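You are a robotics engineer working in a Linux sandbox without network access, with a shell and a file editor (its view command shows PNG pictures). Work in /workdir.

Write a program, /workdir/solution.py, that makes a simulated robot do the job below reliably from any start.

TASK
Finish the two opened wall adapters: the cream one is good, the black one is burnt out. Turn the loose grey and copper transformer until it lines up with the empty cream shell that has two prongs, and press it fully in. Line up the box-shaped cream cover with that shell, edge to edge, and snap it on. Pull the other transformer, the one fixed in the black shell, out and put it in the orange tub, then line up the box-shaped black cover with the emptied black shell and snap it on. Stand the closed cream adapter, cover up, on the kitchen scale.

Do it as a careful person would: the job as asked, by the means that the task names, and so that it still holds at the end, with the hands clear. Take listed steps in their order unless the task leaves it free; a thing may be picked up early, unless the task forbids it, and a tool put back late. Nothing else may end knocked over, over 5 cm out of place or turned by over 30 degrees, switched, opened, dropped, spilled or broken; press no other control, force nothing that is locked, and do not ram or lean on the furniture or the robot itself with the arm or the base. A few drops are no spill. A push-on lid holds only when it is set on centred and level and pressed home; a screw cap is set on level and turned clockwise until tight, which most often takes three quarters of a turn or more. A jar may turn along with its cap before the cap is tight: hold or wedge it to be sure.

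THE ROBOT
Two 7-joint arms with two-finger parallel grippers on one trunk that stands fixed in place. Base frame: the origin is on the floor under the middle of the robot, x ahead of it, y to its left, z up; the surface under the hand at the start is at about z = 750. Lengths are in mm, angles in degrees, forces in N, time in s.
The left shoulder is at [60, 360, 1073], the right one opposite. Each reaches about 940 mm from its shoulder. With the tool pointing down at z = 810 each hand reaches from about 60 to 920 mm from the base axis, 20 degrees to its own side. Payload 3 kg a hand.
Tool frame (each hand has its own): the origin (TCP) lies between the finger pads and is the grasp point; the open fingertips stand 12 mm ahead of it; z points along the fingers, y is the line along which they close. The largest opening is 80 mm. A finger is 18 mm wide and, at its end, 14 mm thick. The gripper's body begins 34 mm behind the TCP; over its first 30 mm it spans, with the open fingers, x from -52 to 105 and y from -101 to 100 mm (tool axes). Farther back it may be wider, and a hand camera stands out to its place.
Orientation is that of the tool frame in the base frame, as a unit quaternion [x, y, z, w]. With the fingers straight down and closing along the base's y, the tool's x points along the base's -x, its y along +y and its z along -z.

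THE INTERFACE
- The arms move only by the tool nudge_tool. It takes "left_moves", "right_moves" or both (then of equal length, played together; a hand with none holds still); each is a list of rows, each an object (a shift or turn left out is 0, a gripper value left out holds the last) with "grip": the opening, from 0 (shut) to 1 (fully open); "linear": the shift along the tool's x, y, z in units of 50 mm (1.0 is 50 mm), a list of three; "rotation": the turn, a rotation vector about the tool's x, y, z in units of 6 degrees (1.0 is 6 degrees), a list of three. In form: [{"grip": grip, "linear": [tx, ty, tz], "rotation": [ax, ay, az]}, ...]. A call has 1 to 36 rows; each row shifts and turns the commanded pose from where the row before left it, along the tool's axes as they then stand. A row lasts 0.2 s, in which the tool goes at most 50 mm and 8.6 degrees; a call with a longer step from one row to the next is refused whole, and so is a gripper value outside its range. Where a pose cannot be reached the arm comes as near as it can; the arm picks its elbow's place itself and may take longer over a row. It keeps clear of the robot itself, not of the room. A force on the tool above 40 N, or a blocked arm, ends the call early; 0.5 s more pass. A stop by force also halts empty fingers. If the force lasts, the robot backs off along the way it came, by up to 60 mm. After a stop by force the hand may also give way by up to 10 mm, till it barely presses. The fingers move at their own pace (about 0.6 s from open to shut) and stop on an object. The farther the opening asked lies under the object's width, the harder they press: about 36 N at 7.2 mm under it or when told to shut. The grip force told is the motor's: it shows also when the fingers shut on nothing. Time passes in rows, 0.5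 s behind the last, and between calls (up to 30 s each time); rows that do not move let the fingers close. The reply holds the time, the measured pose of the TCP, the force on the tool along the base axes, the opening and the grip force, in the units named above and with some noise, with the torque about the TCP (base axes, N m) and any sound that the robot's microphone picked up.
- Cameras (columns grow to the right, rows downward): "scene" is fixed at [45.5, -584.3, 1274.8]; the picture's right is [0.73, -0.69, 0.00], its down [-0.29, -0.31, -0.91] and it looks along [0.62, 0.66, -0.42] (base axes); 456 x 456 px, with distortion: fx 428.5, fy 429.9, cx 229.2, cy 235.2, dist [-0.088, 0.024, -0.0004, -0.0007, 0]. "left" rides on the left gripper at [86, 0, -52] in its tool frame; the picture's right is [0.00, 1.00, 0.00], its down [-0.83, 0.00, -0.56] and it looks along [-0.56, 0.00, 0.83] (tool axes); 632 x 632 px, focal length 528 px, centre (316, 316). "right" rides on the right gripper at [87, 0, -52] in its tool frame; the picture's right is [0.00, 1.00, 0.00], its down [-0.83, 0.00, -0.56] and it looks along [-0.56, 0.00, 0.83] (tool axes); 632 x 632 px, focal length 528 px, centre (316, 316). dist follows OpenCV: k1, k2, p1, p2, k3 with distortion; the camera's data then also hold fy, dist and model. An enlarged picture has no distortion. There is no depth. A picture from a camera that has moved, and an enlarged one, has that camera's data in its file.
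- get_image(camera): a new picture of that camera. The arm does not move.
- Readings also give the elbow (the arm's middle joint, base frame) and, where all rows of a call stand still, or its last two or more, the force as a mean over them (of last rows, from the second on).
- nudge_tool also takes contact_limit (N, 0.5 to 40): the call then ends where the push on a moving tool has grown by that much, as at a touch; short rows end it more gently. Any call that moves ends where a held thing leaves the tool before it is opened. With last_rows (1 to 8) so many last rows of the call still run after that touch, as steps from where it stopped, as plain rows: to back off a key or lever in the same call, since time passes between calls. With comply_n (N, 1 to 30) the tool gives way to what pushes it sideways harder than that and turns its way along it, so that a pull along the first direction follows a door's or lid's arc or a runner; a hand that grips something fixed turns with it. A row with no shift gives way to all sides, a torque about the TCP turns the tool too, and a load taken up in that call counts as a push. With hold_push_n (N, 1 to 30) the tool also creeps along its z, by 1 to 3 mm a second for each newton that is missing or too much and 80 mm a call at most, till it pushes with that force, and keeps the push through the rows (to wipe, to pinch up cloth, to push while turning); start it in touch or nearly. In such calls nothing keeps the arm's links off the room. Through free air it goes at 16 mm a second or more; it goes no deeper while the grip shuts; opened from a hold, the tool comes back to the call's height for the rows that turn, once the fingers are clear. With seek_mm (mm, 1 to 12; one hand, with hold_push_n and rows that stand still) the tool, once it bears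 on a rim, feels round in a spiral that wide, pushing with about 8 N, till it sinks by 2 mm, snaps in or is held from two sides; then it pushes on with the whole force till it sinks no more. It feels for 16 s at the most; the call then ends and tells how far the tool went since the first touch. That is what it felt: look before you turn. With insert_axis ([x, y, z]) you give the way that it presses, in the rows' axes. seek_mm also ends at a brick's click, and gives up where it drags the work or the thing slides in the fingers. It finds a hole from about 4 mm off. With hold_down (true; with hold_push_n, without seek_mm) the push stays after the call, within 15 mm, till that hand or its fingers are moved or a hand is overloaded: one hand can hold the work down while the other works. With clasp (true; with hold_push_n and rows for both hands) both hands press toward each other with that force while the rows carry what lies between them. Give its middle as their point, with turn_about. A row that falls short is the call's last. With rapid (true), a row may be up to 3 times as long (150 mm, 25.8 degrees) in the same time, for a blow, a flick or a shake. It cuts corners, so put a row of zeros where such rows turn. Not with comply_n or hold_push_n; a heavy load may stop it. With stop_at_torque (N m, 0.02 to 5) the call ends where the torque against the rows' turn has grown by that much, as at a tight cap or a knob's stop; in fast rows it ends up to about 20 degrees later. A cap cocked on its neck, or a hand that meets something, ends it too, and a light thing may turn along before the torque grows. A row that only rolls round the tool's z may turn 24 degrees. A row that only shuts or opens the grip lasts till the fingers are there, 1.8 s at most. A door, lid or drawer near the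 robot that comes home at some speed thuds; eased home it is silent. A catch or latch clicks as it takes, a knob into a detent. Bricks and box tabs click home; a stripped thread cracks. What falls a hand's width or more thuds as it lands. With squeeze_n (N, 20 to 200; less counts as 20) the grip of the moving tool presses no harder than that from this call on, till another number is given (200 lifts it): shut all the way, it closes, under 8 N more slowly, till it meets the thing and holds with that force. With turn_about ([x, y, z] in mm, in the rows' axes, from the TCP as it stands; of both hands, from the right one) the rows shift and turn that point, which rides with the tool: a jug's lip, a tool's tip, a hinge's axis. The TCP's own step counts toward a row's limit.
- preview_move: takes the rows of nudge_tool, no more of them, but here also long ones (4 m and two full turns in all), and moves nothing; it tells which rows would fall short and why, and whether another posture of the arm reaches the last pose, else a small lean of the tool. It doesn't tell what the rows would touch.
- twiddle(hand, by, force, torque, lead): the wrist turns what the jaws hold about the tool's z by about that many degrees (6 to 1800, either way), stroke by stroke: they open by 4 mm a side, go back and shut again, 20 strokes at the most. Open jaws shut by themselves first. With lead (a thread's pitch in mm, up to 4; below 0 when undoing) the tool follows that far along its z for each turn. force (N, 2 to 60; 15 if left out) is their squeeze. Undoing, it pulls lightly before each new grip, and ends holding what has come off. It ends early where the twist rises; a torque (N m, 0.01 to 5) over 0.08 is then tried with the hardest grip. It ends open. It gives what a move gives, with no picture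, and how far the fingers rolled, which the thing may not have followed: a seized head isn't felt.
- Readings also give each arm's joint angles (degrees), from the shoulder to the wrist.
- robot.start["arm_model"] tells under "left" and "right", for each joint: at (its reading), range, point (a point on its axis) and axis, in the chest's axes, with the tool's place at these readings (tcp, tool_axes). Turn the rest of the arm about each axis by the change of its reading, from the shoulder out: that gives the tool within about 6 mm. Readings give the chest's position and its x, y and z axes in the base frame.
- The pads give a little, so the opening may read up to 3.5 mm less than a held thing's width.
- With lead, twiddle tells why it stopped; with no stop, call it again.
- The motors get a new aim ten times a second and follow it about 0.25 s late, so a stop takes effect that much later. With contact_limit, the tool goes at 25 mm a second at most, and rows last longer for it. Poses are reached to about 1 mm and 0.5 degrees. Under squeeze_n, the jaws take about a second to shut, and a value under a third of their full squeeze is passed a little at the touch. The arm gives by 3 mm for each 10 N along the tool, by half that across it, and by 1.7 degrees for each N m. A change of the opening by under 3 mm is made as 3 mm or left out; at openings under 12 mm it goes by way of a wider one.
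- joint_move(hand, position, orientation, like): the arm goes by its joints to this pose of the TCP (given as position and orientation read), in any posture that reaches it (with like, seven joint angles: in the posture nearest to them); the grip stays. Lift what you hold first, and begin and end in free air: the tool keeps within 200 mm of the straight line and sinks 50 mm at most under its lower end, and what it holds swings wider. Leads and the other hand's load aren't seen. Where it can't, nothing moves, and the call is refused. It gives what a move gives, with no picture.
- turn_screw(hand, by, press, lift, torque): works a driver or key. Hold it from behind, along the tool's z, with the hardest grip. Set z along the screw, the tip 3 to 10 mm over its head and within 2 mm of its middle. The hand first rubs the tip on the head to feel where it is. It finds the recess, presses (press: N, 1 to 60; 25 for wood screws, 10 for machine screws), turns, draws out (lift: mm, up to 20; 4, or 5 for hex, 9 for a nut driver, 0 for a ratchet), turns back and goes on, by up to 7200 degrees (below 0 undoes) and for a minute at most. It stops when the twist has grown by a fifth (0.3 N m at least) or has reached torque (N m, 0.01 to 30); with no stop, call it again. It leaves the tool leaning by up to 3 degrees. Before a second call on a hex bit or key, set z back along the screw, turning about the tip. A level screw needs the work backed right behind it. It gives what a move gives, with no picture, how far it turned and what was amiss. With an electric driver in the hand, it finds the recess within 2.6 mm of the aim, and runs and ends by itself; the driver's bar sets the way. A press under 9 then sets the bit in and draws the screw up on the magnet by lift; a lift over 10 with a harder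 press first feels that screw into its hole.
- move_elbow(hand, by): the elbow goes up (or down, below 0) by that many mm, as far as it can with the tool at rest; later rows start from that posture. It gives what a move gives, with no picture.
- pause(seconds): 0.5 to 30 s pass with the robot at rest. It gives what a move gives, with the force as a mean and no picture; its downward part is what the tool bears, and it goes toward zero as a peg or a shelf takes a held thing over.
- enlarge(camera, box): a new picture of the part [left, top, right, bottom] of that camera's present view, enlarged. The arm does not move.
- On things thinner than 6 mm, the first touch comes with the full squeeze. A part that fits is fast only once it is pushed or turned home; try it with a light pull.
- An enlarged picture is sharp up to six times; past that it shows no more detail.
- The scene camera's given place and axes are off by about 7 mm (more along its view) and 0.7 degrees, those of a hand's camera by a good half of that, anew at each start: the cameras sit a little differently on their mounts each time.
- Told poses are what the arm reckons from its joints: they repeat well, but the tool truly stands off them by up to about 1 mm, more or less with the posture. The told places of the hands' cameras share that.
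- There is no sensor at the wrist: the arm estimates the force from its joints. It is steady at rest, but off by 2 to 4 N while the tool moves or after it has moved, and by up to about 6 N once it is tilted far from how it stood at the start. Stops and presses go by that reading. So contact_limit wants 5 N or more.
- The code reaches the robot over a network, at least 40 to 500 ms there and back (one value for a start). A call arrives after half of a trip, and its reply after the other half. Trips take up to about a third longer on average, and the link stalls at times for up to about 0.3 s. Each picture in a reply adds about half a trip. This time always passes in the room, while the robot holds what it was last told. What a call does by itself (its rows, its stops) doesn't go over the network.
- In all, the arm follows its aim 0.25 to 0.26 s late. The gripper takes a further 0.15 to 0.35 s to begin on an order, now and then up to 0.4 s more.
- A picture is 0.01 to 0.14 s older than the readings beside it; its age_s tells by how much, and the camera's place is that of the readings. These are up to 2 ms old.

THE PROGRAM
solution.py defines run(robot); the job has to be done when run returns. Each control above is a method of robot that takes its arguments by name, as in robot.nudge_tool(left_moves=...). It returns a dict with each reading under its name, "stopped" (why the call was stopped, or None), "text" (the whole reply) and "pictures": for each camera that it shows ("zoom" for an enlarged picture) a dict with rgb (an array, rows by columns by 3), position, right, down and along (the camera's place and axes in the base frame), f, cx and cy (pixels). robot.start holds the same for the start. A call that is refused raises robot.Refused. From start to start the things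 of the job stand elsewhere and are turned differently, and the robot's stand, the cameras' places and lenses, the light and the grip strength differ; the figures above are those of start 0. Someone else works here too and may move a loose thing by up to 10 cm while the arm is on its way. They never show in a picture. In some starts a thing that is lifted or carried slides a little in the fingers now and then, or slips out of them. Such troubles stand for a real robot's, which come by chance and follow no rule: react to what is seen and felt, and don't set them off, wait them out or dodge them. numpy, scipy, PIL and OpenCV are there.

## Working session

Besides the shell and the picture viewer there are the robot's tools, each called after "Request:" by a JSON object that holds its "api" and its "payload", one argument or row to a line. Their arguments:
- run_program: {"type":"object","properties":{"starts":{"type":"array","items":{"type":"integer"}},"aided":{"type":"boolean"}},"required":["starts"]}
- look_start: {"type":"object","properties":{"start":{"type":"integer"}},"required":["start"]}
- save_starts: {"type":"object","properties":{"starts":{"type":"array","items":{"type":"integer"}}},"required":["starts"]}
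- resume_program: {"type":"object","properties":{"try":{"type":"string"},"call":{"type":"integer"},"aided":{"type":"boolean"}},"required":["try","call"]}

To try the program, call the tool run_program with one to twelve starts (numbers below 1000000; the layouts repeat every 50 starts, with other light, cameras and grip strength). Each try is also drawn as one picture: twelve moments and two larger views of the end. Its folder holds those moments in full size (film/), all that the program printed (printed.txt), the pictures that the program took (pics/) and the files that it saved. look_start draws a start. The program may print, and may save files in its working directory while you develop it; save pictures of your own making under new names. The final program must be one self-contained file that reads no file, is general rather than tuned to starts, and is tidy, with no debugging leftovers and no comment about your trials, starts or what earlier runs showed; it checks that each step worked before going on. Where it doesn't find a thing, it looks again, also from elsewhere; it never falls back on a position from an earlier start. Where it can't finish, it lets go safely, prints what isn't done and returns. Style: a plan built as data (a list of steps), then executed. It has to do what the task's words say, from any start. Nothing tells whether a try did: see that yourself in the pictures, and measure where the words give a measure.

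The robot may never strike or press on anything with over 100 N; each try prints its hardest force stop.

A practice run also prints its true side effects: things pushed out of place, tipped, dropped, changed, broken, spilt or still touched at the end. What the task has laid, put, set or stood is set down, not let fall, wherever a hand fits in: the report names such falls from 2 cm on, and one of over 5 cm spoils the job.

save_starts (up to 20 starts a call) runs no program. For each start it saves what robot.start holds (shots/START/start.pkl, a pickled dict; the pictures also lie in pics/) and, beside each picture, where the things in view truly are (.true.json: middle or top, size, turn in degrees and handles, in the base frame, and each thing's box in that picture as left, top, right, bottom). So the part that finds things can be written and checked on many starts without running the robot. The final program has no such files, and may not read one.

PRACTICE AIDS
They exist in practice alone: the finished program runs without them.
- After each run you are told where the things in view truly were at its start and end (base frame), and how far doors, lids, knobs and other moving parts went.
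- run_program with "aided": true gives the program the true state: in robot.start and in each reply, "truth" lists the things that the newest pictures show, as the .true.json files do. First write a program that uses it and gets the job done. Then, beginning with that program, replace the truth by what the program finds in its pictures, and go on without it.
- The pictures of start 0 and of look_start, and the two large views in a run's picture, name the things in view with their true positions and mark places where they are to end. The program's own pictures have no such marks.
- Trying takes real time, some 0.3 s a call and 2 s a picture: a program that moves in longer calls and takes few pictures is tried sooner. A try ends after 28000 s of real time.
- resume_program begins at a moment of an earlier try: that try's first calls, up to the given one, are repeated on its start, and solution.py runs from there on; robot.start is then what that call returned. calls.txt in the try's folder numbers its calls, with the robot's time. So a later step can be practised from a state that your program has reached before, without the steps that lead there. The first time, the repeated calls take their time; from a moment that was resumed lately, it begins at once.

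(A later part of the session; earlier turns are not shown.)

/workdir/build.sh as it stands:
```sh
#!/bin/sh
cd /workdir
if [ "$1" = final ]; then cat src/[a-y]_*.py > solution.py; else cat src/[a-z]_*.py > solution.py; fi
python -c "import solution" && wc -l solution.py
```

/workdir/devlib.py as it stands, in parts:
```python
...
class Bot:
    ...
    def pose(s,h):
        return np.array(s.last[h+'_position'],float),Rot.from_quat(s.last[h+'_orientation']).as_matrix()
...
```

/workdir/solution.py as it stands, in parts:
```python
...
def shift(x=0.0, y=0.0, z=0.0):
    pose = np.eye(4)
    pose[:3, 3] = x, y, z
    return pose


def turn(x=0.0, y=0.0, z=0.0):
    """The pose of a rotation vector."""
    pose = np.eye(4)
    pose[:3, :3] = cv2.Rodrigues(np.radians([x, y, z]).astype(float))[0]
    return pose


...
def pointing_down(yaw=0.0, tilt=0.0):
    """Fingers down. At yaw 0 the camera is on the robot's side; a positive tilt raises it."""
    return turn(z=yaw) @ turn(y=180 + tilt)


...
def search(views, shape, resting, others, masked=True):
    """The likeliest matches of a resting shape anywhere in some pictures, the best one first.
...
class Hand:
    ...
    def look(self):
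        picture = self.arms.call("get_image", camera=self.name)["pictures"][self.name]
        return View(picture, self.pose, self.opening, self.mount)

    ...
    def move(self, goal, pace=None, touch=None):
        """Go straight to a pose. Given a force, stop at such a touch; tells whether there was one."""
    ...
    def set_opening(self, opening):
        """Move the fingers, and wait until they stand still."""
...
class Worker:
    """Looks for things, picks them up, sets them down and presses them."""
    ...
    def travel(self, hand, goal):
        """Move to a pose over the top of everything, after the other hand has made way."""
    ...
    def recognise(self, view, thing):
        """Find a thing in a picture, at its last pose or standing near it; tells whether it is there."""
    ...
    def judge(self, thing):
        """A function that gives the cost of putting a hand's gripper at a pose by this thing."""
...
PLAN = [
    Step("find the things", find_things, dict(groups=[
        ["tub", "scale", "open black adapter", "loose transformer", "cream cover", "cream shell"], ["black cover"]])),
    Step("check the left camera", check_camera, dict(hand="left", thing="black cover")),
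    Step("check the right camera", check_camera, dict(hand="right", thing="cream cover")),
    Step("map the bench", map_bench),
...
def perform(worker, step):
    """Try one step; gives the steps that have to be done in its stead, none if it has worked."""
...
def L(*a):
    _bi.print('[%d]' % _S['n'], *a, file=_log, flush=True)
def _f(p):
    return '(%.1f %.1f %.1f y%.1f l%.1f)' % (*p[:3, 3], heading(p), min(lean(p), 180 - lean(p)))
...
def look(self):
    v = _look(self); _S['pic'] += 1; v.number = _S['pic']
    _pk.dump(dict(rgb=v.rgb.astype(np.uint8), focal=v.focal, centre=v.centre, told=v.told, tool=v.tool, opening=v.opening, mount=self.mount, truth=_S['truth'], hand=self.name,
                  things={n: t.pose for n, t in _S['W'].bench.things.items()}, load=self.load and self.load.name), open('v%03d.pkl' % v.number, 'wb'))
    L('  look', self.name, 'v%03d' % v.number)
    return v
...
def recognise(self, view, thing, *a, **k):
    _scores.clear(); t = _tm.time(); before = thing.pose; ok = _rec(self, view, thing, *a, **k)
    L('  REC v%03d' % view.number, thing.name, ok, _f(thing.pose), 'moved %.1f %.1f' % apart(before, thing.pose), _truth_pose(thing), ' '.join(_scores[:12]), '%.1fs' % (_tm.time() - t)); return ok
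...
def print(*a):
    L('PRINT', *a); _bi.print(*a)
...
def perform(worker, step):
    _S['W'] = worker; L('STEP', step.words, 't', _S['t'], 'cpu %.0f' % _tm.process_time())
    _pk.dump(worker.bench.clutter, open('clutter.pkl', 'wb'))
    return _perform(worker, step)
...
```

```bash
cd /workdir; cat src/e_bench.py src/b_shapes.py
```

```text
# ---------------------------------------------------------------------------------------- bench

@dataclass(eq=False)
class Grasp:
    hold: np.ndarray   # the tool's pose in the thing's frame
    width: float       # between the shut fingers
    opening: float     # on the way in and out
    risk: float = 0.0  # a cost, for a grasp that takes in little of the thing


def from_above(height, width, opening):
    return [Grasp(shift(z=height) @ pointing_down(yaw, tilt), width, opening)
            for yaw in (90, -90) for tilt in (0, -15, 15, -30, 30)]


@functools.cache
def from_all_round(shape):
    """Grasps across each of a shape's axes, from every side."""
    points = np.array([edge[0] for solid in shape.solids for edge in solid.edge_pieces(3)])
    grasps = []
    for side in (turn(z=90), turn(z=-90), turn(x=90), turn(x=-90), turn(), turn(z=180)):
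        for angle, deepest in itertools.product(range(0, 360, 10), (18, 4)):
            hold = shift(*shape.middle) @ side @ turn(y=angle)
            x, y, z = transform(invert(hold), points).T
            depth = min(0.0, z.min() + deepest)
            between = y[(np.abs(x) < 10) & (z < depth + 12)]
            width = np.ptp(between) if len(between) else 0
            if 25 < width < 64:
                grasps.append(Grasp(hold @ shift(0, between.min() + width / 2, depth), width, width + 16, 6 / deepest))
    return grasps


@dataclass(eq=False)
class Thing:
    name: str
    shape: Shape
    enough: float              # the least score at which a match is believed
    upright_grasps: list = ()
    pose: np.ndarray = None
    home: np.ndarray = None    # its pose when it was first gripped
    astray: bool = False       # it has to be looked for before a hand goes near
    propped: bool = False      # it does not lie flat, so its height and lean are uncertain
    parts: tuple = ()          # the part, base and seat that it was snapped together from

    @property
    def loose(self):
        return bool(self.upright_grasps)

    @property
    def tipped(self):
        return lean(self.pose) > 12

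    @property
    def grasps(self):
        return from_all_round(self.shape) if self.tipped else self.upright_grasps

    @property
    def rest(self):
        """Its pose at the origin, lying flat on the side that is down."""
        return self.shape.rests[self.shape.side_down(self.pose)]


def new_thing(name):
    kinds = {
        "tub": (TUB, 0.62),
        "scale": (SCALE, 0.62),
        "loose transformer": (TRANSFORMER, 0.62, from_above(39, 44, 58)),
        "burnt transformer": (TRANSFORMER, 0.62, from_above(39, 44, 58)),
        "cream cover": (CREAM_COVER, 0.76, from_above(20, 59.5, 72)),
        "black cover": (BLACK_COVER, 0.58, from_above(20, 59.5, 72)),
        "cream shell": (CREAM_SHELL, 0.72, from_above(17, 62, 76)),
        "black shell": (BLACK_SHELL, 0.58, from_above(17, 62, 76)),
        "open cream adapter": (OPEN_CREAM_ADAPTER, 0.65, from_above(42, 44, 58)),
        "open black adapter": (OPEN_BLACK_ADAPTER, 0.60, from_above(42, 44, 58)),
        "cream adapter": (CREAM_ADAPTER, 0.65, from_above(41, 59.5, 72)),
        "black adapter": (BLACK_ADAPTER, 0.55, from_above(41, 59.5, 72))}
    return Thing(name, *kinds[name])


@dataclass
class Goal:
    """Where a thing may be set down: (cost, pose) pairs in a base thing's frame, or in the robot's.

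    Until it is almost there, the thing is lowered beside its place by the lead-in.
    """
    places: list
    base: Thing = None
    lead_in: tuple = (0.0, 0.0)

    def poses(self):
        frame = self.base.pose if self.base else np.eye(4)
        return [(cost, frame @ place) for cost, place in self.places]


CELL = 2.0
MAP_X, MAP_Y = np.arange(100, 1100, CELL), np.arange(-700, 700, CELL)
CLUTTER_HEIGHT = 32.0


def cells(points):
    """The (column, row) of the bench's maps under each point."""
    index = np.rint((points[:, :2] - [MAP_X[0], MAP_Y[0]]) / CELL).astype(np.int32)
    return np.clip(index, 0, [len(MAP_X) - 1, len(MAP_Y) - 1]).astype(np.int32)


def under(grid, points):
    columns, rows = cells(points).T
    return grid[rows, columns]


def widened(grid, margin):
    size = 2 * int(margin / CELL) + 1
    return cv2.dilate(grid, cv2.getStructuringElement(cv2.MORPH_ELLIPSE, (size, size)))


def depth_in(heights, points):
    """How far the deepest of some points lies under a height map; negative if all are over it."""
    return (under(heights, points) - points[:, 2]).max()


class Bench:
    """What is known to lie on the table: the job's things, and a map of the other clutter."""

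    def __init__(self):
        self.things = {}
        self.clutter = np.zeros((len(MAP_Y), len(MAP_X)), np.uint8)
        self.work_area = None

    def add(self, name, pose):
        thing = self.things[name] = new_thing(name)
        thing.pose = pose
        return thing

    def join(self, name, part, base, seat):
        """From now on a part and its base are one thing."""
        whole = self.add(name, base.pose)
        whole.home, whole.parts = base.home, (part, base, seat)
        del self.things[part.name], self.things[base.name]

    def split(self, whole, part, base, seat):
        """From now on a thing is a part and its base, each on its own."""
        del self.things[whole.name]
        part.pose, base.pose, base.home = whole.pose @ seat, whole.pose, whole.home
        self.things.update({part.name: part, base.name: base})

    def others(self, *things):
        return [(thing.shape, thing.pose) for thing in self.things.values() if thing not in things and not thing.astray]

    def note_clutter(self, view):
        """Mark the fine bright detail that none of the job's things explains."""
        fixed = [thing for thing in self.things.values() if not thing.loose]
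        shown, seen = view.plan_view(MAP_X, MAP_Y, TABLE + 12, CELL, self.others(*fixed))
        seen = cv2.erode(seen.astype(np.uint8), np.ones((5, 5))) > 0
        detail = cv2.morphologyEx(np.log(shown + 15), cv2.MORPH_TOPHAT, np.ones((5, 5))).max(2) > 0.2
        rows, columns = np.nonzero(detail)
        spots = np.column_stack([MAP_X[columns], MAP_Y[rows], np.full(len(rows), TABLE + 12)])
        for aside in ((4, 4, 0), (4, -4, 0), (-4, 4, 0), (-4, -4, 0)):
            behind = cast(view.origin, spots + aside - view.origin, self.others())[0] < 0.99
            detail[rows[behind], columns[behind]] = False
        busy = cv2.GaussianBlur(detail.astype(np.float32), (0, 0), 2.5) > 0.1
        self.clutter[seen] = busy[seen]

    def heights(self, *without):
        """The height map of the known things."""
        heights = np.full(self.clutter.shape, TABLE, np.float32)
        for shape, pose in self.others(*without):
            layer = np.zeros_like(heights)
            for solid in sorted(shape.solids, key=lambda s: transform(pose, s.corners)[:, 2].max()):
                corners = transform(pose, solid.corners)
                cv2.fillConvexPoly(layer, cv2.convexHull(cells(corners)), corners[:, 2].max())
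                hollow = transform(pose, solid.cavity.corners) if solid.cavity else corners
                if hollow[:, 2].max() > corners[:, 2].max():
                    cv2.fillConvexPoly(layer, cv2.convexHull(cells(hollow)), hollow[:, 2].min())
            heights = np.maximum(heights, layer)
        return heights

    def settled(self, thing, pose):
        """The pose in which a thing would lie flat on whatever is under it."""
        rest = thing.shape.rests[thing.shape.side_down(pose)]
        middle = transform(pose, thing.shape.middle)
        flat = about(middle, levelling(pose[:3, :3] @ rest[2, :3])) @ pose
        return shift(z=under(self.heights(thing), middle[None])[0] + rest[2, 3] - flat[2, 3]) @ flat

    def is_another(self, thing, pose):
        """Whether a match at this pose only repeats another loose thing, or lies inside one."""
        middle, top = transform(pose, thing.shape.middle)[:2], transform(pose, thing.shape.corners)[:, 2].max()
        underside = cast(np.array([*middle, 0]), np.array([[0, 0, 1.0]]), [(thing.shape, pose)])[0][0]
        for other in self.things.values():
            if other is not thing and other.loose and not other.astray:
                placed = [(other.shape, other.pose)]
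                surface = 2000 - cast(np.array([*middle, 2000]), np.array([[0, 0, -1.0]]), placed)[0][0]
                if underside < surface - 15 or (np.linalg.norm(middle - other.pose[:2, 3]) < 15
                                                and top < transform(other.pose, other.shape.corners)[:, 2].max() + 7):
                    return True
        return False

    def room(self, thing):
        """How far each cell is from the nearest clutter or other thing."""
        free = (self.heights(thing) <= TABLE) & (self.clutter == 0)
        return cv2.distanceTransform(free.astype(np.uint8), cv2.DIST_L2, 5) * CELL

    def open_spots(self, thing):
        """Points of the work area where a thing has room at any turn: (cost, point), the best first."""
        points = np.array([(x, y, TABLE) for x in MAP_X[90::15] for y in MAP_Y[::15]])
        outside = np.array([-cv2.pointPolygonTest(self.work_area, point[:2], True) for point in points])
        spare = under(self.room(thing), points) - np.linalg.norm(thing.shape.corners[:, :2], axis=1).max()
        costs = (np.maximum(0, 50 - spare) + np.maximum(0, outside - 20)) / 25
        costs += np.linalg.norm(points[:, :2] - thing.pose[:2, 3], axis=1) / 200
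        return [(costs[i], points[i]) for i in costs.argsort() if spare[i] > 8 and outside[i] < 70]


# --------------------------------------------------------------------------------------- shapes

MAT = (56, 47, 40)
CREAM = (205, 175, 138)
BLACK = (35, 32, 29)


class Solid:
    """A convex piece of one colour, perhaps with another one cut out of it as a cavity.

    The edges of traced pieces are looked for in pictures.
    """

    def __init__(self, corners, colour, traced=True, cavity=None):
        self.corners = np.array(corners, float)
        self.colour = np.array(colour, float)
        self.traced, self.cavity = traced, cavity
        self.hull = ConvexHull(self.corners)
        self.planes = np.unique(self.hull.equations.round(5), axis=0)

    def moved(self, pose, traced):
        cavity = self.cavity and self.cavity.moved(pose, traced)
        return Solid(transform(pose, self.corners), self.colour, self.traced and traced, cavity)

    def crossing(self, start, rays):
        """How far along each ray the piece begins and ends, and its normals there."""
        normals = self.planes[:, :3]
        slope = rays @ normals.T + 1e-12
        reach = -(normals @ start + self.planes[:, 3]) / slope
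        entries, exits = np.where(slope < 0, reach, -np.inf), np.where(slope > 0, reach, np.inf)
        return entries.max(1), exits.min(1), normals[entries.argmax(1)], normals[exits.argmin(1)]

    def surface(self, start, rays):
        """How far along each ray the surface lies (infinite at a miss), its normal and its colour."""
        entry, end, normal, _ = self.crossing(start, rays)
        colour = np.tile(self.colour, (len(rays), 1))
        if self.cavity:
            mouth, wall, _, outward = self.cavity.crossing(start, rays)
            inside = (mouth <= entry) & (entry < wall)
            entry[inside], normal[inside], colour[inside] = wall[inside], -outward[inside], self.cavity.colour
        return np.where((entry > 0) & (entry < end), entry, np.inf), normal, colour

    def edge_pieces(self, length):
        """Short pieces of the edges: middle, half length as a vector, the two faces' normals."""
        normals = self.hull.equations[:, :3]
        for face, (vertices, neighbours) in enumerate(zip(self.hull.simplices, self.hull.neighbors)):
            for k, other in enumerate(neighbours):
                a, b = self.corners[np.delete(vertices, k)]
                size = np.linalg.norm(b - a)
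                if other > face and size > 1.3 and normals[face] @ normals[other] < 0.9999:
                    count = int(np.ceil(size / length))
                    for i in range(count):
                        yield (a + (b - a) * (i + 0.5) / count, (b - a) / count / 2,
                               normals[face], normals[other])


class Shape:
    """A thing's model. Its origin is the middle of its underside; it is gripped along its x.

    It looks much the same after a half turn about the point (0, pivot). A shiny one mirrors the room.
    """

    def __init__(self, solids, piece=5.0, pivot=0.0, shiny=False):
        self.solids, self.pivot, self.shiny = solids, pivot, shiny
        self.corners = np.vstack([s.corners for s in solids])
        self.low, self.high = self.corners.min(0), self.corners.max(0)
        self.middle = np.array([0, 0, self.high[2] / 2])
        traced = [s for solid in solids for s in (solid, solid.cavity) if s and s.traced]
        self.edges = np.array([edge for solid in traced for edge in solid.edge_pieces(piece)])

    def joined(self, other, pose, traced=True):
        """This shape with another one fixed to it at a pose in this one's frame."""
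        return Shape(self.solids + [solid.moved(pose, traced) for solid in other.solids], pivot=other.pivot)

    def rests(self):
        """Its poses at the origin when it lies on each of its sides; first upright, then on its two ends."""
        rests = []
        for side in (turn(), turn(x=90), turn(x=-90), turn(y=90), turn(y=-90), turn(x=180)):
            centred = side @ shift(*-self.middle)
            planes = ConvexHull(transform(centred, self.corners)).equations
            floor = planes[(planes[:, 3] / np.minimum(planes[:, 2], -1e-6)).argmin()]
            rests.append(shift(z=-floor[3]) @ levelling(-floor[:3]) @ centred)
        return rests

    def side_down(self, pose):
        """The index of the rest that is nearest to a pose."""
        return int(np.argmax([rest[2, :3] @ pose[2, :3] for rest in self.rests]))


def box(x, y, z, colour, **options):
    return Solid(list(itertools.product(x, y, z)), colour, **options)


def rounded(levels, colour, centre=(0, 0), **options):
    """A piece with rounded corners; each level is (z, half width, half length, corner radius)."""
    arc = np.radians([0, 30, 60, 90])
    return Solid([(centre[0] + sx * (hx - r + r * np.cos(a)), centre[1] + sy * (hy - r + r * np.sin(a)), z)
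                  for z, hx, hy, r in levels for a in arc for sx in (-1, 1) for sy in (-1, 1)],
                 colour, **options)


def patch(hx, hy, r, z, colour, **options):
    """A mark on a level face."""
    return rounded([(z - 0.2, hx, hy, r), (z, hx, hy, r)], colour, **options)


def wire(a, b, z, colour):
    return Solid([(x + dx, y + dy, h) for x, y in (a, b) for dx in (-0.6, 0.6) for dy in (-0.6, 0.6)
                  for h in (z, z + 1.2)], colour, traced=False)


def transformer_shape():
    flange, red = (200, 170, 132), (135, 48, 35)
    return Shape([
        box((-10.6, 10.6), (-23.1, 23.1), (0, 37.9), (90, 77, 66)),
        box((-22.1, 22.1), (-16.2, 16.2), (31.8, 33), flange),
        box((-22, 22), (-16, 16), (5, 6.2), (130, 105, 80), traced=False),
        box((-21.7, 21.7), (-15.7, 15.7), (4.9, 5), flange),
        rounded([(z, 20.5, 14.5, 6) for z in (6.2, 31.8)], (205, 115, 62), traced=False),
        box((-18.8, 18.8), (23.3, 24.8), (5, 29.8), (125, 84, 44)),
        Solid([(8.5 + 4.6 * np.cos(a), y, 19.5 + 4.6 * np.sin(a)) for a in np.arange(8) * np.pi / 4
               for y in (24.8, 33.3)], (42, 52, 82), traced=False),
        wire((-18, 11.5), (-13, 4.5), 33, red), wire((-13, 0), (-18, -11.5), 33, red),
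        wire((18, 11.5), (13, 0), 33, (165, 120, 40)), wire((13, -4.5), (18, -11.5), 33, (50, 52, 72))])


def shell_shape(colour, inside, rim_shows):
    prongs = [box((-47, -30), (y - 0.8, y + 0.8), (8, 14.2), (128, 112, 95)) for y in (5.65, 18.35)]
    cavity = rounded([(z, 28.5, 38.5, 3.5) for z in (3, 21.6)], inside, traced=rim_shows)
    return Shape([
        rounded([(0, 29, 39, 3.3), (2.3, 31, 41, 5.3), (21.5, 31, 41, 5.3)], colour, cavity=cavity),
        box((-3.5, 3.5), (40, 47), (8, 15), colour, traced=False), *prongs])


def cover_shape(colour, label, ink, pivot):
    lines = [box((-17.8, 17.8), (y - h, y + h), (30, 30.1), ink)
             for y, h in ((-4.37, 1.95), (-13.16, 1.55), (-22, 1.7))]
    cavity = rounded([(-0.1, 28.8, 38.8, 3.5), (27.5, 27, 37, 3.5)], 0.8 * np.array(colour), traced=False)
    return Shape([
        rounded([(0, 31, 41, 5.7), (26, 29.3, 39.4, 5.7), (29, 27.9, 38, 4.7), (30, 26, 36, 2.7)], colour, cavity=cavity),
        box((-22.1, 22.1), (-29.2, 1), (29.9, 30.05), label), *lines], pivot=pivot)


def tub_shape():
    cavity = rounded([(4, 74, 91, 8), (65.1, 80, 97.2, 10)], (135, 62, 42), traced=False)
    return Shape([rounded([(0, 77, 94, 10), (61, 82.5, 100, 12)], (105, 48, 32), traced=False, cavity=cavity),
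                  rounded([(z, 86, 103.3, 16) for z in (61, 65)], (150, 75, 50), cavity=cavity)], piece=14)


TRANSFORMER = transformer_shape()
CREAM_SHELL = shell_shape(CREAM, (150, 128, 100), rim_shows=False)
BLACK_SHELL = shell_shape(BLACK, (34, 30, 27), rim_shows=True)
CREAM_COVER = cover_shape(CREAM, (195, 168, 132), (150, 126, 98), pivot=0.0)
BLACK_COVER = cover_shape(BLACK, (50, 45, 41), (97, 86, 74), pivot=-13.2)
TUB = tub_shape()
SCALE = Shape([rounded([(0, 83, 108, 18), (16, 85, 110, 20), (18, 83.5, 108.5, 19)], (205, 188, 175)),
               patch(29, 13, 0.5, 18.05, (150, 145, 115), centre=(0, -86)),
               patch(9, 9, 8.9, 18.05, (80, 70, 64), centre=(55, -86))], piece=14, shiny=True)

TRANSFORMER_SEAT = shift(z=3)   # in a shell's frame
COVER_SEAT = shift(z=22)
TUB_FLOOR = 4.0
SCALE_PAN = shift(0, 18, 18)
SCALE_DISPLAY = shift(0, -86, 18)

OPEN_CREAM_ADAPTER = CREAM_SHELL.joined(TRANSFORMER, TRANSFORMER_SEAT, traced=False)
OPEN_BLACK_ADAPTER = BLACK_SHELL.joined(TRANSFORMER, TRANSFORMER_SEAT)
CREAM_ADAPTER = CREAM_SHELL.joined(CREAM_COVER, COVER_SEAT)
BLACK_ADAPTER = BLACK_SHELL.joined(BLACK_COVER, COVER_SEAT)


def gripper_boxes(opening):
    """The gripper as boxes in the tool frame, (x range, y range, z range) each; fingers first."""
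    gap = opening / 2
    finger = [((-9, 9), (gap, gap + 14), (-6, 12)), ((-10, 10), (gap + 2, gap + 24), (-23, -5)),
              ((-10, 10), (gap + 10, gap + 28), (-35, -21))]
    fingers = [(x, (s * y[0], s * y[1]), z) for s in (-1, 1) for x, y, z in finger]
    return fingers + [((-19, 19), (-101, 101), (-60, -34)), ((-27, 27), (-101, 101), (-92, -60)),
                      ((-31, 31), (-90, 90), (-108, -92)), ((-44, 44), (-44, 44), (-250, -108)),
                      ((-52, -30), (-16, 16), (-85, -45)), ((30, 85), (-6, 6), (-92, -66)),
                      ((76, 108), (-13, 13), (-80, -48))]


def box_frame(ranges):
    """Points along the edges of a box."""
    lines = [np.linspace(a, b, int(abs(b - a) / 7) + 2) for a, b in ranges]
    return np.vstack([list(itertools.product(*[lines[k] if k == along else ranges[k] for k in range(3)]))
                      for along in range(3)])


@functools.cache
def gripper_frame(opening):
    return np.vstack([box_frame(ranges) for ranges in gripper_boxes(opening)])


def cast(origin, rays, placed):
    """Follow rays into placed shapes: the depth, colour and index of what each ray meets."""
    depth = np.full(len(rays), np.inf)
    colour = np.tile(np.array(MAT, float), (len(rays), 1))
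    owner = np.full(len(rays), -1)
    for index, (shape, pose) in enumerate(placed):
        start, local = transform(invert(pose), origin), rays @ pose[:3, :3]
        to_middle = (shape.low + shape.high) / 2 - start
        miss = np.linalg.norm(np.cross(local, to_middle), axis=1) / np.linalg.norm(local, axis=1)
        near = np.flatnonzero(miss < np.linalg.norm(shape.high - shape.low) / 2)
        for solid in shape.solids if len(near) else ():
            reach, normal, tint = solid.surface(start, local[near])
            hit = reach < depth[near]
            depth[near[hit]], owner[near[hit]] = reach[hit], index
            colour[near[hit]] = tint[hit] * (0.58 + 0.42 * normal[hit] @ pose[2, :3])[:, None]
    return depth, colour, owner
```

```bash
cd /workdir; cat probe_head.py p2.py t29.py faults.py src/z_dev.py lg.sh mv.sh; ls runs | tail -30
```

```text
import pickle, glob
def resumed(robot, run, n):
    """Worker restored to view n of a run."""
    folder = glob.glob(f'/workdir/runs/{run}*')[0]
    d = pickle.load(open(f'{folder}/v{n:03d}.pkl', 'rb'))
    s0 = pickle.load(open('/workdir/shots/0/start.pkl', 'rb'))
    class R:
        start = s0; Refused = robot.Refused
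        def __getattr__(s, k): return getattr(robot, k)
    w = Worker(R()); _S['W'] = w
    w.arms.call('pause', seconds=0.5)
    for f in sorted(glob.glob(f'{folder}/v*.pkl')):
        e = pickle.load(open(f, 'rb')); h = getattr(w.arms, e['hand']); h.mount = e['mount']; h.lens = invert(e['tool']) @ e['told']
    hand = getattr(w.arms, d['hand'])
    for k, p in d['things'].items(): w.bench.add(k, p)
    w.bench.clutter = pickle.load(open(f'{folder}/clutter.pkl', 'rb'))
    first = pickle.load(open(f'{folder}/v023.pkl', 'rb'))['things']
    w.bench.work_area = cv2.convexHull(np.array([p[:2, 3] for k, p in first.items() if k not in ('tub', 'scale')], np.float32))
    if d['load']:
        hand.load = w.bench.things[d['load']]; hand.hold = invert(hand.load.pose) @ d['tool']; hand.grasp = hand.load.grasps[0]
    return w, hand
def tr(robot, hand):
    t = robot.get_image(camera=hand.name)['truth']
    return [(x['name'][-6:], x['centre'], x['yaw'], x['tilt']) for x in t if 'adapter' in x['name'] and 'centre' in x and np.hypot(*np.subtract(x['centre'][:2], hand.pose[:2, 3])) < 60]
def flip(w, thing, sides):
    real = Thing.tipped
    for k in sides:
        Thing.tipped = property(lambda s: True if s is thing else real.fget(s))
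        L('FLIP', thing.name, k)
        try: w.carry(thing, Goal(w.open_places(thing, thing.shape.rests[k])))
        finally: Thing.tipped = real
def _run(robot):
    w, hand = resumed(robot, '026_start33', 27)
    a = w.bench.things['open cream adapter']
    import re, collections
    res = collections.defaultdict(list); phase = ['']
    call0 = w.arms.call
    def spy(c, **kw):
        r = call0(c, **kw); m = re.search(r'limit at (\d+)', r['text'])
        if c == 'nudge_tool' and phase[0]: res[phase[0]].append(int(m.group(1)) if m else 0)
        return r
    w.arms.call = spy
    for k in range(36):
        name, yaw = [('slow', -90), ('fast', -90), ('slow45', -45)][k % 3]
        top = a.pose @ shift(z=3 + 38 + 12.5) @ pointing_down(yaw, 0)
        phase[0] = ''
        w.travel(hand, shift(z=60) @ top)
        if k % 3 == 0: w.recognise(hand.look(), a)
        top = a.pose @ shift(z=3 + 38 + 12.5) @ pointing_down(yaw, 0)
        if k == 0: hand.set_opening(0)
        hand.move(shift(z=4) @ top)
        u = hand.force
        phase[0] = 'touch%d' % yaw
        hand.move(shift(z=-14) @ top, pace=2, touch=6)
        spot = hand.pose[:2, 3]
        for i in range(6):
            felt = hand.force - u
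            if felt[2] > 19: break
            phase[0] = 'load%d' % yaw
            hand.move(shift(*spot - hand.pose[:2, 3] + felt[:2] / 4, max((felt[2] - 24) / 2.8, -5)) @ hand.pose, touch=30)
        phase[0] = name
        rows = [{'linear': [0, 0, -0.99]}] if name == 'fast' else [{'linear': [0, 0, -0.2]}] * 4
        hand.command(rows)
        phase[0] = ''
        hand.move(shift(z=40) @ top)
    for k, v in res.items(): print(k, len(v), [x for x in v if x])
import glob,re
for f in sorted(glob.glob('runs/02[2-6]*/log.txt')+glob.glob('runs/03[2-9]*/log.txt')):
    step=''
    for l in open(f):
        if 'STEP' in l: step=l.split('STEP')[1][:28]
        m=re.search(r'passed its limit at (\d+) N',l)
        if m: print(f[5:-8],l.split()[0],step,m[1],'snap' if 'snap' in l else '', re.search(r' w \S+',l)[0], l.split()[2:4])

# ---- practice only: let go of a carried thing now and then, to exercise the recovery
import random as _rnd
_command = Hand.command; _F = dict(n=0, last=-99)
def command(self, rows, **options):
    if (self.load and not self.arms.other(self).load and 'linear' in rows[0] and not options and len(rows) >= 2 and _F['n'] < 3
            and self.load.pose[2, 3] > TABLE + 28 and _S['n'] - _F['last'] > 40 and _rnd.random() < 0.2):
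        _F['n'] += 1; _F['last'] = _S['n']
        k = max(1, int(len(rows) * (_rnd.uniform(0.8, 1.05) if _rnd.random() < 0.6 else _rnd.random())))
        _command(self, rows[:k])
        L('PRINT FAULT', self.load and self.load.name, _f(self.load.pose)); _bi.print('FAULT', self.load.name, _f(self.load.pose))
        self.arms.call('nudge_tool', **{f'{self.name}_moves': [{'grip': min(1, (self.opening + 6) / 80)}]})
        self.arms.call('nudge_tool', **{f'{self.name}_moves': [{'grip': 0}]})
        return _command(self, [{'grip': 0}])
    return _command(self, rows, **options)
Hand.command = command


# ================================ development hooks (not in the final program)
import pickle as _pk, time as _tm, traceback as _tb, builtins as _bi
_log = None; _S = dict(n=0, pic=0, truth=None, W=None, t=0)
def L(*a):
    _bi.print('[%d]' % _S['n'], *a, file=_log, flush=True)
def _f(p):
    return '(%.1f %.1f %.1f y%.1f l%.1f)' % (*p[:3, 3], heading(p), min(lean(p), 180 - lean(p)))
def _truth_pose(thing):
    n = thing.name; o = []
    for x in _S['truth'] or []:
        if 'centre' not in x or 'yaw' not in x: continue
        P = shift(*x['centre']) @ turn(z=x['yaw'])
        if 'transformer' in n and x['name'] == 'adapter transformer': o.append((P @ shift(3, -8, -19), x['tilt']))
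        elif 'cover' in n and x['name'] == 'adapter cover': o.append((P @ shift(z=-15), x['tilt']))
        elif ('shell' in n or 'adapter' in n) and x['name'] == 'wall adapter': o.append((P @ shift(8, -6.5, -11), x['tilt']))
        elif n == 'tub' and x['name'] == 'copper tub': o.append((P @ shift(z=-32), x['tilt']))
        elif n == 'scale' and x['name'] == 'kitchen scale': o.append((P @ shift(z=-9), x['tilt']))
    if not o: return ''
    if thing.tipped:
        m = transform(thing.pose, thing.shape.middle)
        return 'TRUE ' + str([(x['centre'], x['yaw'], x['tilt']) for x in _S['truth'] if 'adapter' in x['name'] and 'centre' in x and np.linalg.norm(m - x['centre']) < 40]) + ' mid %s' % m.round(1)
    P, t = min(o, key=lambda q: apart(q[0], thing.pose)[0]); e = invert(P) @ thing.pose
    return 'ERR(%.1f %.1f %.1f y%.1f) tilt%s' % (*e[:3, 3], heading(e), t)
_call = Arms.call
def call(self, control, **kw):
    r = _call(self, control, **kw); _S['n'] += 1
    if control == 'get_image': _S['truth'] = r.get('truth')
    else:
        _S['t'] = r.get('time')
        ex = [l[:170] for l in r['text'].split('\n') if not l.startswith(('left_', 'right_', 'time', 'chest')) and 'joints allow' not in l and 'so far' not in l]
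        h = self.left if 'left_moves' in kw else self.right; rows = kw.get(h.name + '_moves', [])
        L('   ', h.name[0], len(rows), kw.get('contact_limit', ''), _f(h.pose), 'F', h.force.round(1).tolist(), 'w', h.opening, 'j7', r[h.name + '_joint angles'][6], ex or '')
    return r
Arms.call = call
_look = Hand.look
def look(self):
    v = _look(self); _S['pic'] += 1; v.number = _S['pic']
    _pk.dump(dict(rgb=v.rgb.astype(np.uint8), focal=v.focal, centre=v.centre, told=v.told, tool=v.tool, opening=v.opening, mount=self.mount, truth=_S['truth'], hand=self.name,
                  things={n: t.pose for n, t in _S['W'].bench.things.items()}, load=self.load and self.load.name), open('v%03d.pkl' % v.number, 'wb'))
    L('  look', self.name, 'v%03d' % v.number)
    return v
Hand.look = look
_examine = examine; _scores = []
def examine(*a, **k):
    m = _examine(*a, **k); _scores.append('%.2f/%.1f' % (m.score, m.visible)); return m
_rec = Worker.recognise
def recognise(self, view, thing, *a, **k):
    _scores.clear(); t = _tm.time(); before = thing.pose; ok = _rec(self, view, thing, *a, **k)
    L('  REC v%03d' % view.number, thing.name, ok, _f(thing.pose), 'moved %.1f %.1f' % apart(before, thing.pose), _truth_pose(thing), ' '.join(_scores[:12]), '%.1fs' % (_tm.time() - t)); return ok
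Worker.recognise = recognise
_any = Worker.recognise_anyhow
def recognise_anyhow(self, views, thing):
    _scores.clear(); t = _tm.time(); ok = _any(self, views, thing)
    L('  ANY', [v.number for v in views], thing.name, ok, _f(thing.pose), 'side', thing.shape.side_down(thing.pose), 'lean %.0f' % lean(thing.pose), 'propped', thing.propped, _truth_pose(thing), ' '.join(sorted(_scores)[::-1][:5]), 'flat', _scores[-1:], '%.1fs' % (_tm.time() - t)); return ok
Worker.recognise_anyhow = recognise_anyhow
_chk = Worker.check_load
def check_load(self, hand, view):
    _scores.clear(); before = hand.load.pose; thing = hand.load
    try: return _chk(self, hand, view)
    finally:
        e = invert(before) @ thing.pose
        L('  LOAD v%03d' % view.number, thing.name, 'change', e[:3, 3].round(1), rotation_vector(e).round(1), _truth_pose(thing), ' '.join(_scores[:12]))
Worker.check_load = check_load
_cal = calibrated
def calibrated(*a):
    r = _cal(*a); L('  CAL', len(a[0]), r[0][:3, 3].round(1), rotation_vector(r[0]).round(2), _f(r[1]), 'misfit %.2f' % r[2]); return r
_ident = identify
def identify(*a):
    t = _tm.time(); r = _ident(*a); L('  IDENT', {n: _f(p) for n, p in r.items()}, '%.1fs' % (_tm.time() - t)); return r
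def print(*a):
    L('PRINT', *a); _bi.print(*a)
_perform = perform
def perform(worker, step):
    _S['W'] = worker; L('STEP', step.words, 't', _S['t'], 'cpu %.0f' % _tm.process_time())
    _pk.dump(worker.bench.clutter, open('clutter.pkl', 'wb'))
    return _perform(worker, step)
_run = run
def run(robot):
    global _log
    _log = open('log.txt', 'w'); t = _tm.time()
    try: _run(robot)
    except Exception:
        L(_tb.format_exc()); raise
    _bi.print('calls', _S['n'], 'pics', _S['pic'], 'robot s', _S['t'], 'real s', round(_tm.time() - t))
#!/bin/sh
# log without the motion lines
grep -v '^\[[0-9]*\]     \|  look ' /workdir/runs/$1/log.txt | cut -c1-${2:-190}
#!/bin/sh
awk -F'[][]' -v a=$2 -v b=$3 '$2>=a && $2<=b' /workdir/runs/$1/log.txt | sed 's/stopped in row \([0-9]*\) ([a-z]* hand)/STOP\1/; s/the force on the tool changed by as much as was asked; the commanded pose now lies on the row.s line, as far [a-z ]*/touch/' | cut -c1-${4:-170}
032_start18
032_start20
032_start21
032_start33
032_start39
032_start9
033_start22
033_start23
033_start24
033_start25
033_start27
033_start28
033_start29
033_start30
033_start31
033_start33
033_start34
033_start35
034_start29
034_start31
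034_start33
034_start35
034_start36
034_start37
034_start38
034_start50
034_start51
034_start52
034_start53
034_start55
```

```bash
cd /workdir; ./mv.sh 034_start31 98 116 330; python t29.py | tail -70
```

```text
[98]     r 1 7 (472.7 -267.5 797.3 y48.0 l3.2) F [0.4, 1.5, -2.7] w 43.7 j7 -10.7 
[99]     r 8 6 (473.0 -267.4 792.8 y48.2 l3.4) F [0.1, 0.9, -3.3] w 43.7 j7 -9.8 ["STOP4: touch"]
[100]     r 1  (473.0 -267.4 792.9 y48.2 l3.4) F [0.0, 0.8, -0.6] w 57.7 j7 -9.8 
[101]     r 4  (469.4 -265.4 857.1 y48.0 l3.2) F [0.5, -0.3, -2.0] w 57.7 j7 -25.1 
[102]   look right v035
[102]   REC v035 loose transformer True (473.6 -268.4 753.0 y137.9 l0.0) moved 1.1 0.3 ERR(-0.5 -0.0 -1.0 y-0.1) tilt0 0.74/0.9 0.60/0.9 0.3s
[103]     r 1  (473.7 -268.5 827.8 y47.6 l0.4) F [0.5, 0.8, -0.1] w 57.7 j7 -24.2 
[104]     r 1  (473.7 -268.5 828.0 y47.6 l0.4) F [0.6, 1.1, -0.2] w 0.0 j7 -24.2 
[105]     r 1  (473.7 -267.9 811.9 y48.2 l0.3) F [0.1, -0.2, 0.2] w 0.0 j7 -22.9 
[106]     r 9 6 (473.6 -268.7 804.8 y48.2 l0.3) F [-0.5, 0.3, 1.8] w 0.0 j7 -21.7 ["STOP6: touch"]
[107]     r 1 30 (473.7 -268.7 804.7 y48.2 l0.2) F [-1.4, 0.2, 5.9] w 0.0 j7 -21.6 
[108]     r 1 30 (473.6 -268.5 804.7 y48.2 l0.2) F [-0.4, -0.4, 5.6] w 0.0 j7 -21.4 
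[109]     r 1 30 (473.8 -268.5 804.6 y48.2 l0.3) F [-2.8, -0.4, 11.5] w 0.0 j7 -21.5 
[110]     r 1 30 (472.7 -268.8 804.0 y48.2 l0.2) F [0.8, 0.9, 1.0] w 7.2 j7 -21.2 ['heard: snap', 'STOP1: the force on the tool passed its limit at 104 N (the readings are from after the stop); the commanded pose is now the measured one']
[111]     r 2  (473.7 -268.7 869.3 y48.2 l0.2) F [0.6, -0.6, -1.6] w 0.0 j7 -34.1 
[112]     r 1  (473.8 -268.5 869.5 y48.2 l0.3) F [0.2, -0.3, -1.5] w 79.8 j7 -33.9 
[113]     r 5  (488.1 -253.5 1041.3 y42.5 l29.6) F [-0.5, -0.5, -0.3] w 79.8 j7 -20.0 
[114]   look right v036
[114]   REC v036 open cream adapter True (473.8 -268.5 750.0 y137.8 l0.0) moved 1.0 0.1 ERR(-0.7 0.2 0.0 y-0.2) tilt0 0.88/0.9 0.74/0.9 0.3s
[114] STEP snap the cream cover on t 291.7 cpu 99
[115]     r 21  (620.2 -322.6 834.1 y179.7 l0.3) F [0.0, -0.2, 0.2] w 79.8 j7 -154.4 
[116]     r 1  (620.1 -322.3 834.3 y179.8 l0.3) F [0.2, 0.1, 0.2] w 71.8 j7 -154.3 
023_start2 [78]  press the loose transformer 40   w 0.0 ['7', '(722.5']
023_start7 [75]  press the loose transformer 51 snap  w 10.0 ['1', '30']
023_start7 [76]  press the loose transformer 40   w 0.0 ['1', '30']
023_start7 [77]  press the loose transformer 40   w 0.0 ['1', '30']
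023_start7 [78]  press the loose transformer 56   w 0.0 ['1', '30']
023_start8 [174]  put that transformer in the 40   w 47.9 ['1', '(449.6']
026_start10 [79]  press the loose transformer 64   w 0.0 ['7', '(379.6']
026_start26 [76]  press the loose transformer 45   w 1.8 ['7', '(464.2']
026_start33 [53]  press the loose transformer 40   w 43.6 ['1', '(486.4']
026_start33 [78]  press the loose transformer 72   w 9.9 ['7', '(498.7']
026_start33 [79]  press the loose transformer 40   w 0.0 ['7', '(499.2']
026_start39 [74]  press the loose transformer 40   w 0.0 ['1', '30']
026_start6 [77]  press the loose transformer 58   w 0.0 ['7', '(483.4']
032_start12 [126]  press the loose transformer 62 snap  w 0.0 ['1', '30']
032_start12 [127]  press the loose transformer 40   w 0.0 ['2', '(533.5']
032_start16 [139]  snap the cream cover on t 2 51   w 0.0 ['1', '30']
032_start20 [53]  press the loose transformer 40   w 43.6 ['1', '(487.6']
032_start39 [172]  put that transformer in the 40   w 43.6 ['1', '(446.6']
033_start34 [172]  put that transformer in the 40   w 47.4 ['1', '(448.3']
034_start31 [68]  press the loose transformer 40   w 43.4 ['1', '(540.1']
034_start31 [110]  press the loose transformer 104 snap  w 7.2 ['1', '30']
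034_start33 [75]  press the loose transformer 76 snap  w 9.9 ['1', '30']
034_start36 [100]  press the loose transformer 40 snap  w 0.0 ['1', '30']
034_start52 [53]  press the loose transformer 40   w 43.7 ['1', '(501.3']
```

```bash
cd /workdir; cat > p4.py <<'EOF'

import re, collections
def _run(robot):
    w = Worker(robot); pending = list(PLAN[:5]); n = 0
    while pending and n < 10:
        n += 1; pending[:1] = perform(w, pending[0])
    if pending: return
    a = w.bench.things['open cream adapter']
    res = collections.defaultdict(list); phase = ['']; cnt = collections.Counter()
    call0 = w.arms.call
    def spy(c, **kw):
        r = call0(c, **kw); m = re.search(r'limit at (\d+)', r['text'])
        if m and phase[0]: res[phase[0]].append(int(m.group(1)))
        return r
    w.arms.call = spy
    cost = w.judge(a)
    _, hand, yaw = min([(cost(h, a.pose @ shift(z=53) @ pointing_down(y), 0), h, y) for h in w.arms.hands for y in (90, -90)], key=lambda o: o[0])
    kinds = [('flat', 0, 0), ('ty10', 0, 10), ('tx6', 6, 0), ('both', 6, 10), ('grip', 0, 0)]
    for k in range(50):
        name, tx, ty = kinds[k % 5]
        try:
            phase[0] = ''
            def tool():
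                if name == 'grip': return a.pose @ shift(z=42) @ pointing_down(yaw)
                return a.pose @ shift(z=41.5) @ pointing_down(yaw) @ turn(x=tx, y=ty) @ shift(-np.sign(ty) * -5, 0, -12)
            hand.move(shift(z=40) @ tool()) if k else w.travel(hand, shift(z=40) @ tool())
            if name == 'grip':
                hand.set_opening(58); w.recognise(hand.look(), a)
                hand.move(tool(), touch=8)
                phase[0] = 'close'
                hand.set_opening(0)
                u = hand.force
            else:
                if hand.opening > 1: hand.set_opening(0)
                hand.move(shift(z=6) @ tool())
                u = hand.force
                phase[0] = name
                hand.move(shift(z=-10) @ tool(), pace=2, touch=6)
            phase[0] = name; cnt[name] += 1
            spot = hand.pose[:2, 3]
            for force in (7, 11, 15, 19, 23, 27, 30, 32):
                felt = hand.force - u
                hand.move(shift(*spot - hand.pose[:2, 3] + felt[:2] / 4, max((felt[2] - force) / 2.8, -4)) @ hand.pose, touch=30)
            L('PRESSED', name, (hand.force - u).round(1), _f(hand.pose))
            if name == 'grip':
                hand.move(shift(z=1.0) @ hand.pose)
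                hand.set_opening(58)
            hand.move(shift(z=40) @ hand.pose)
        except Trouble as t:
            L('TROUBLE', name, t)
            hand.move(shift(z=40) @ hand.pose)
    _bi.print('RES', dict(cnt), dict(res))
EOF
./build.sh; cat p4.py >> solution.py; python -c "import solution"
```

```text
1851 solution.py
```

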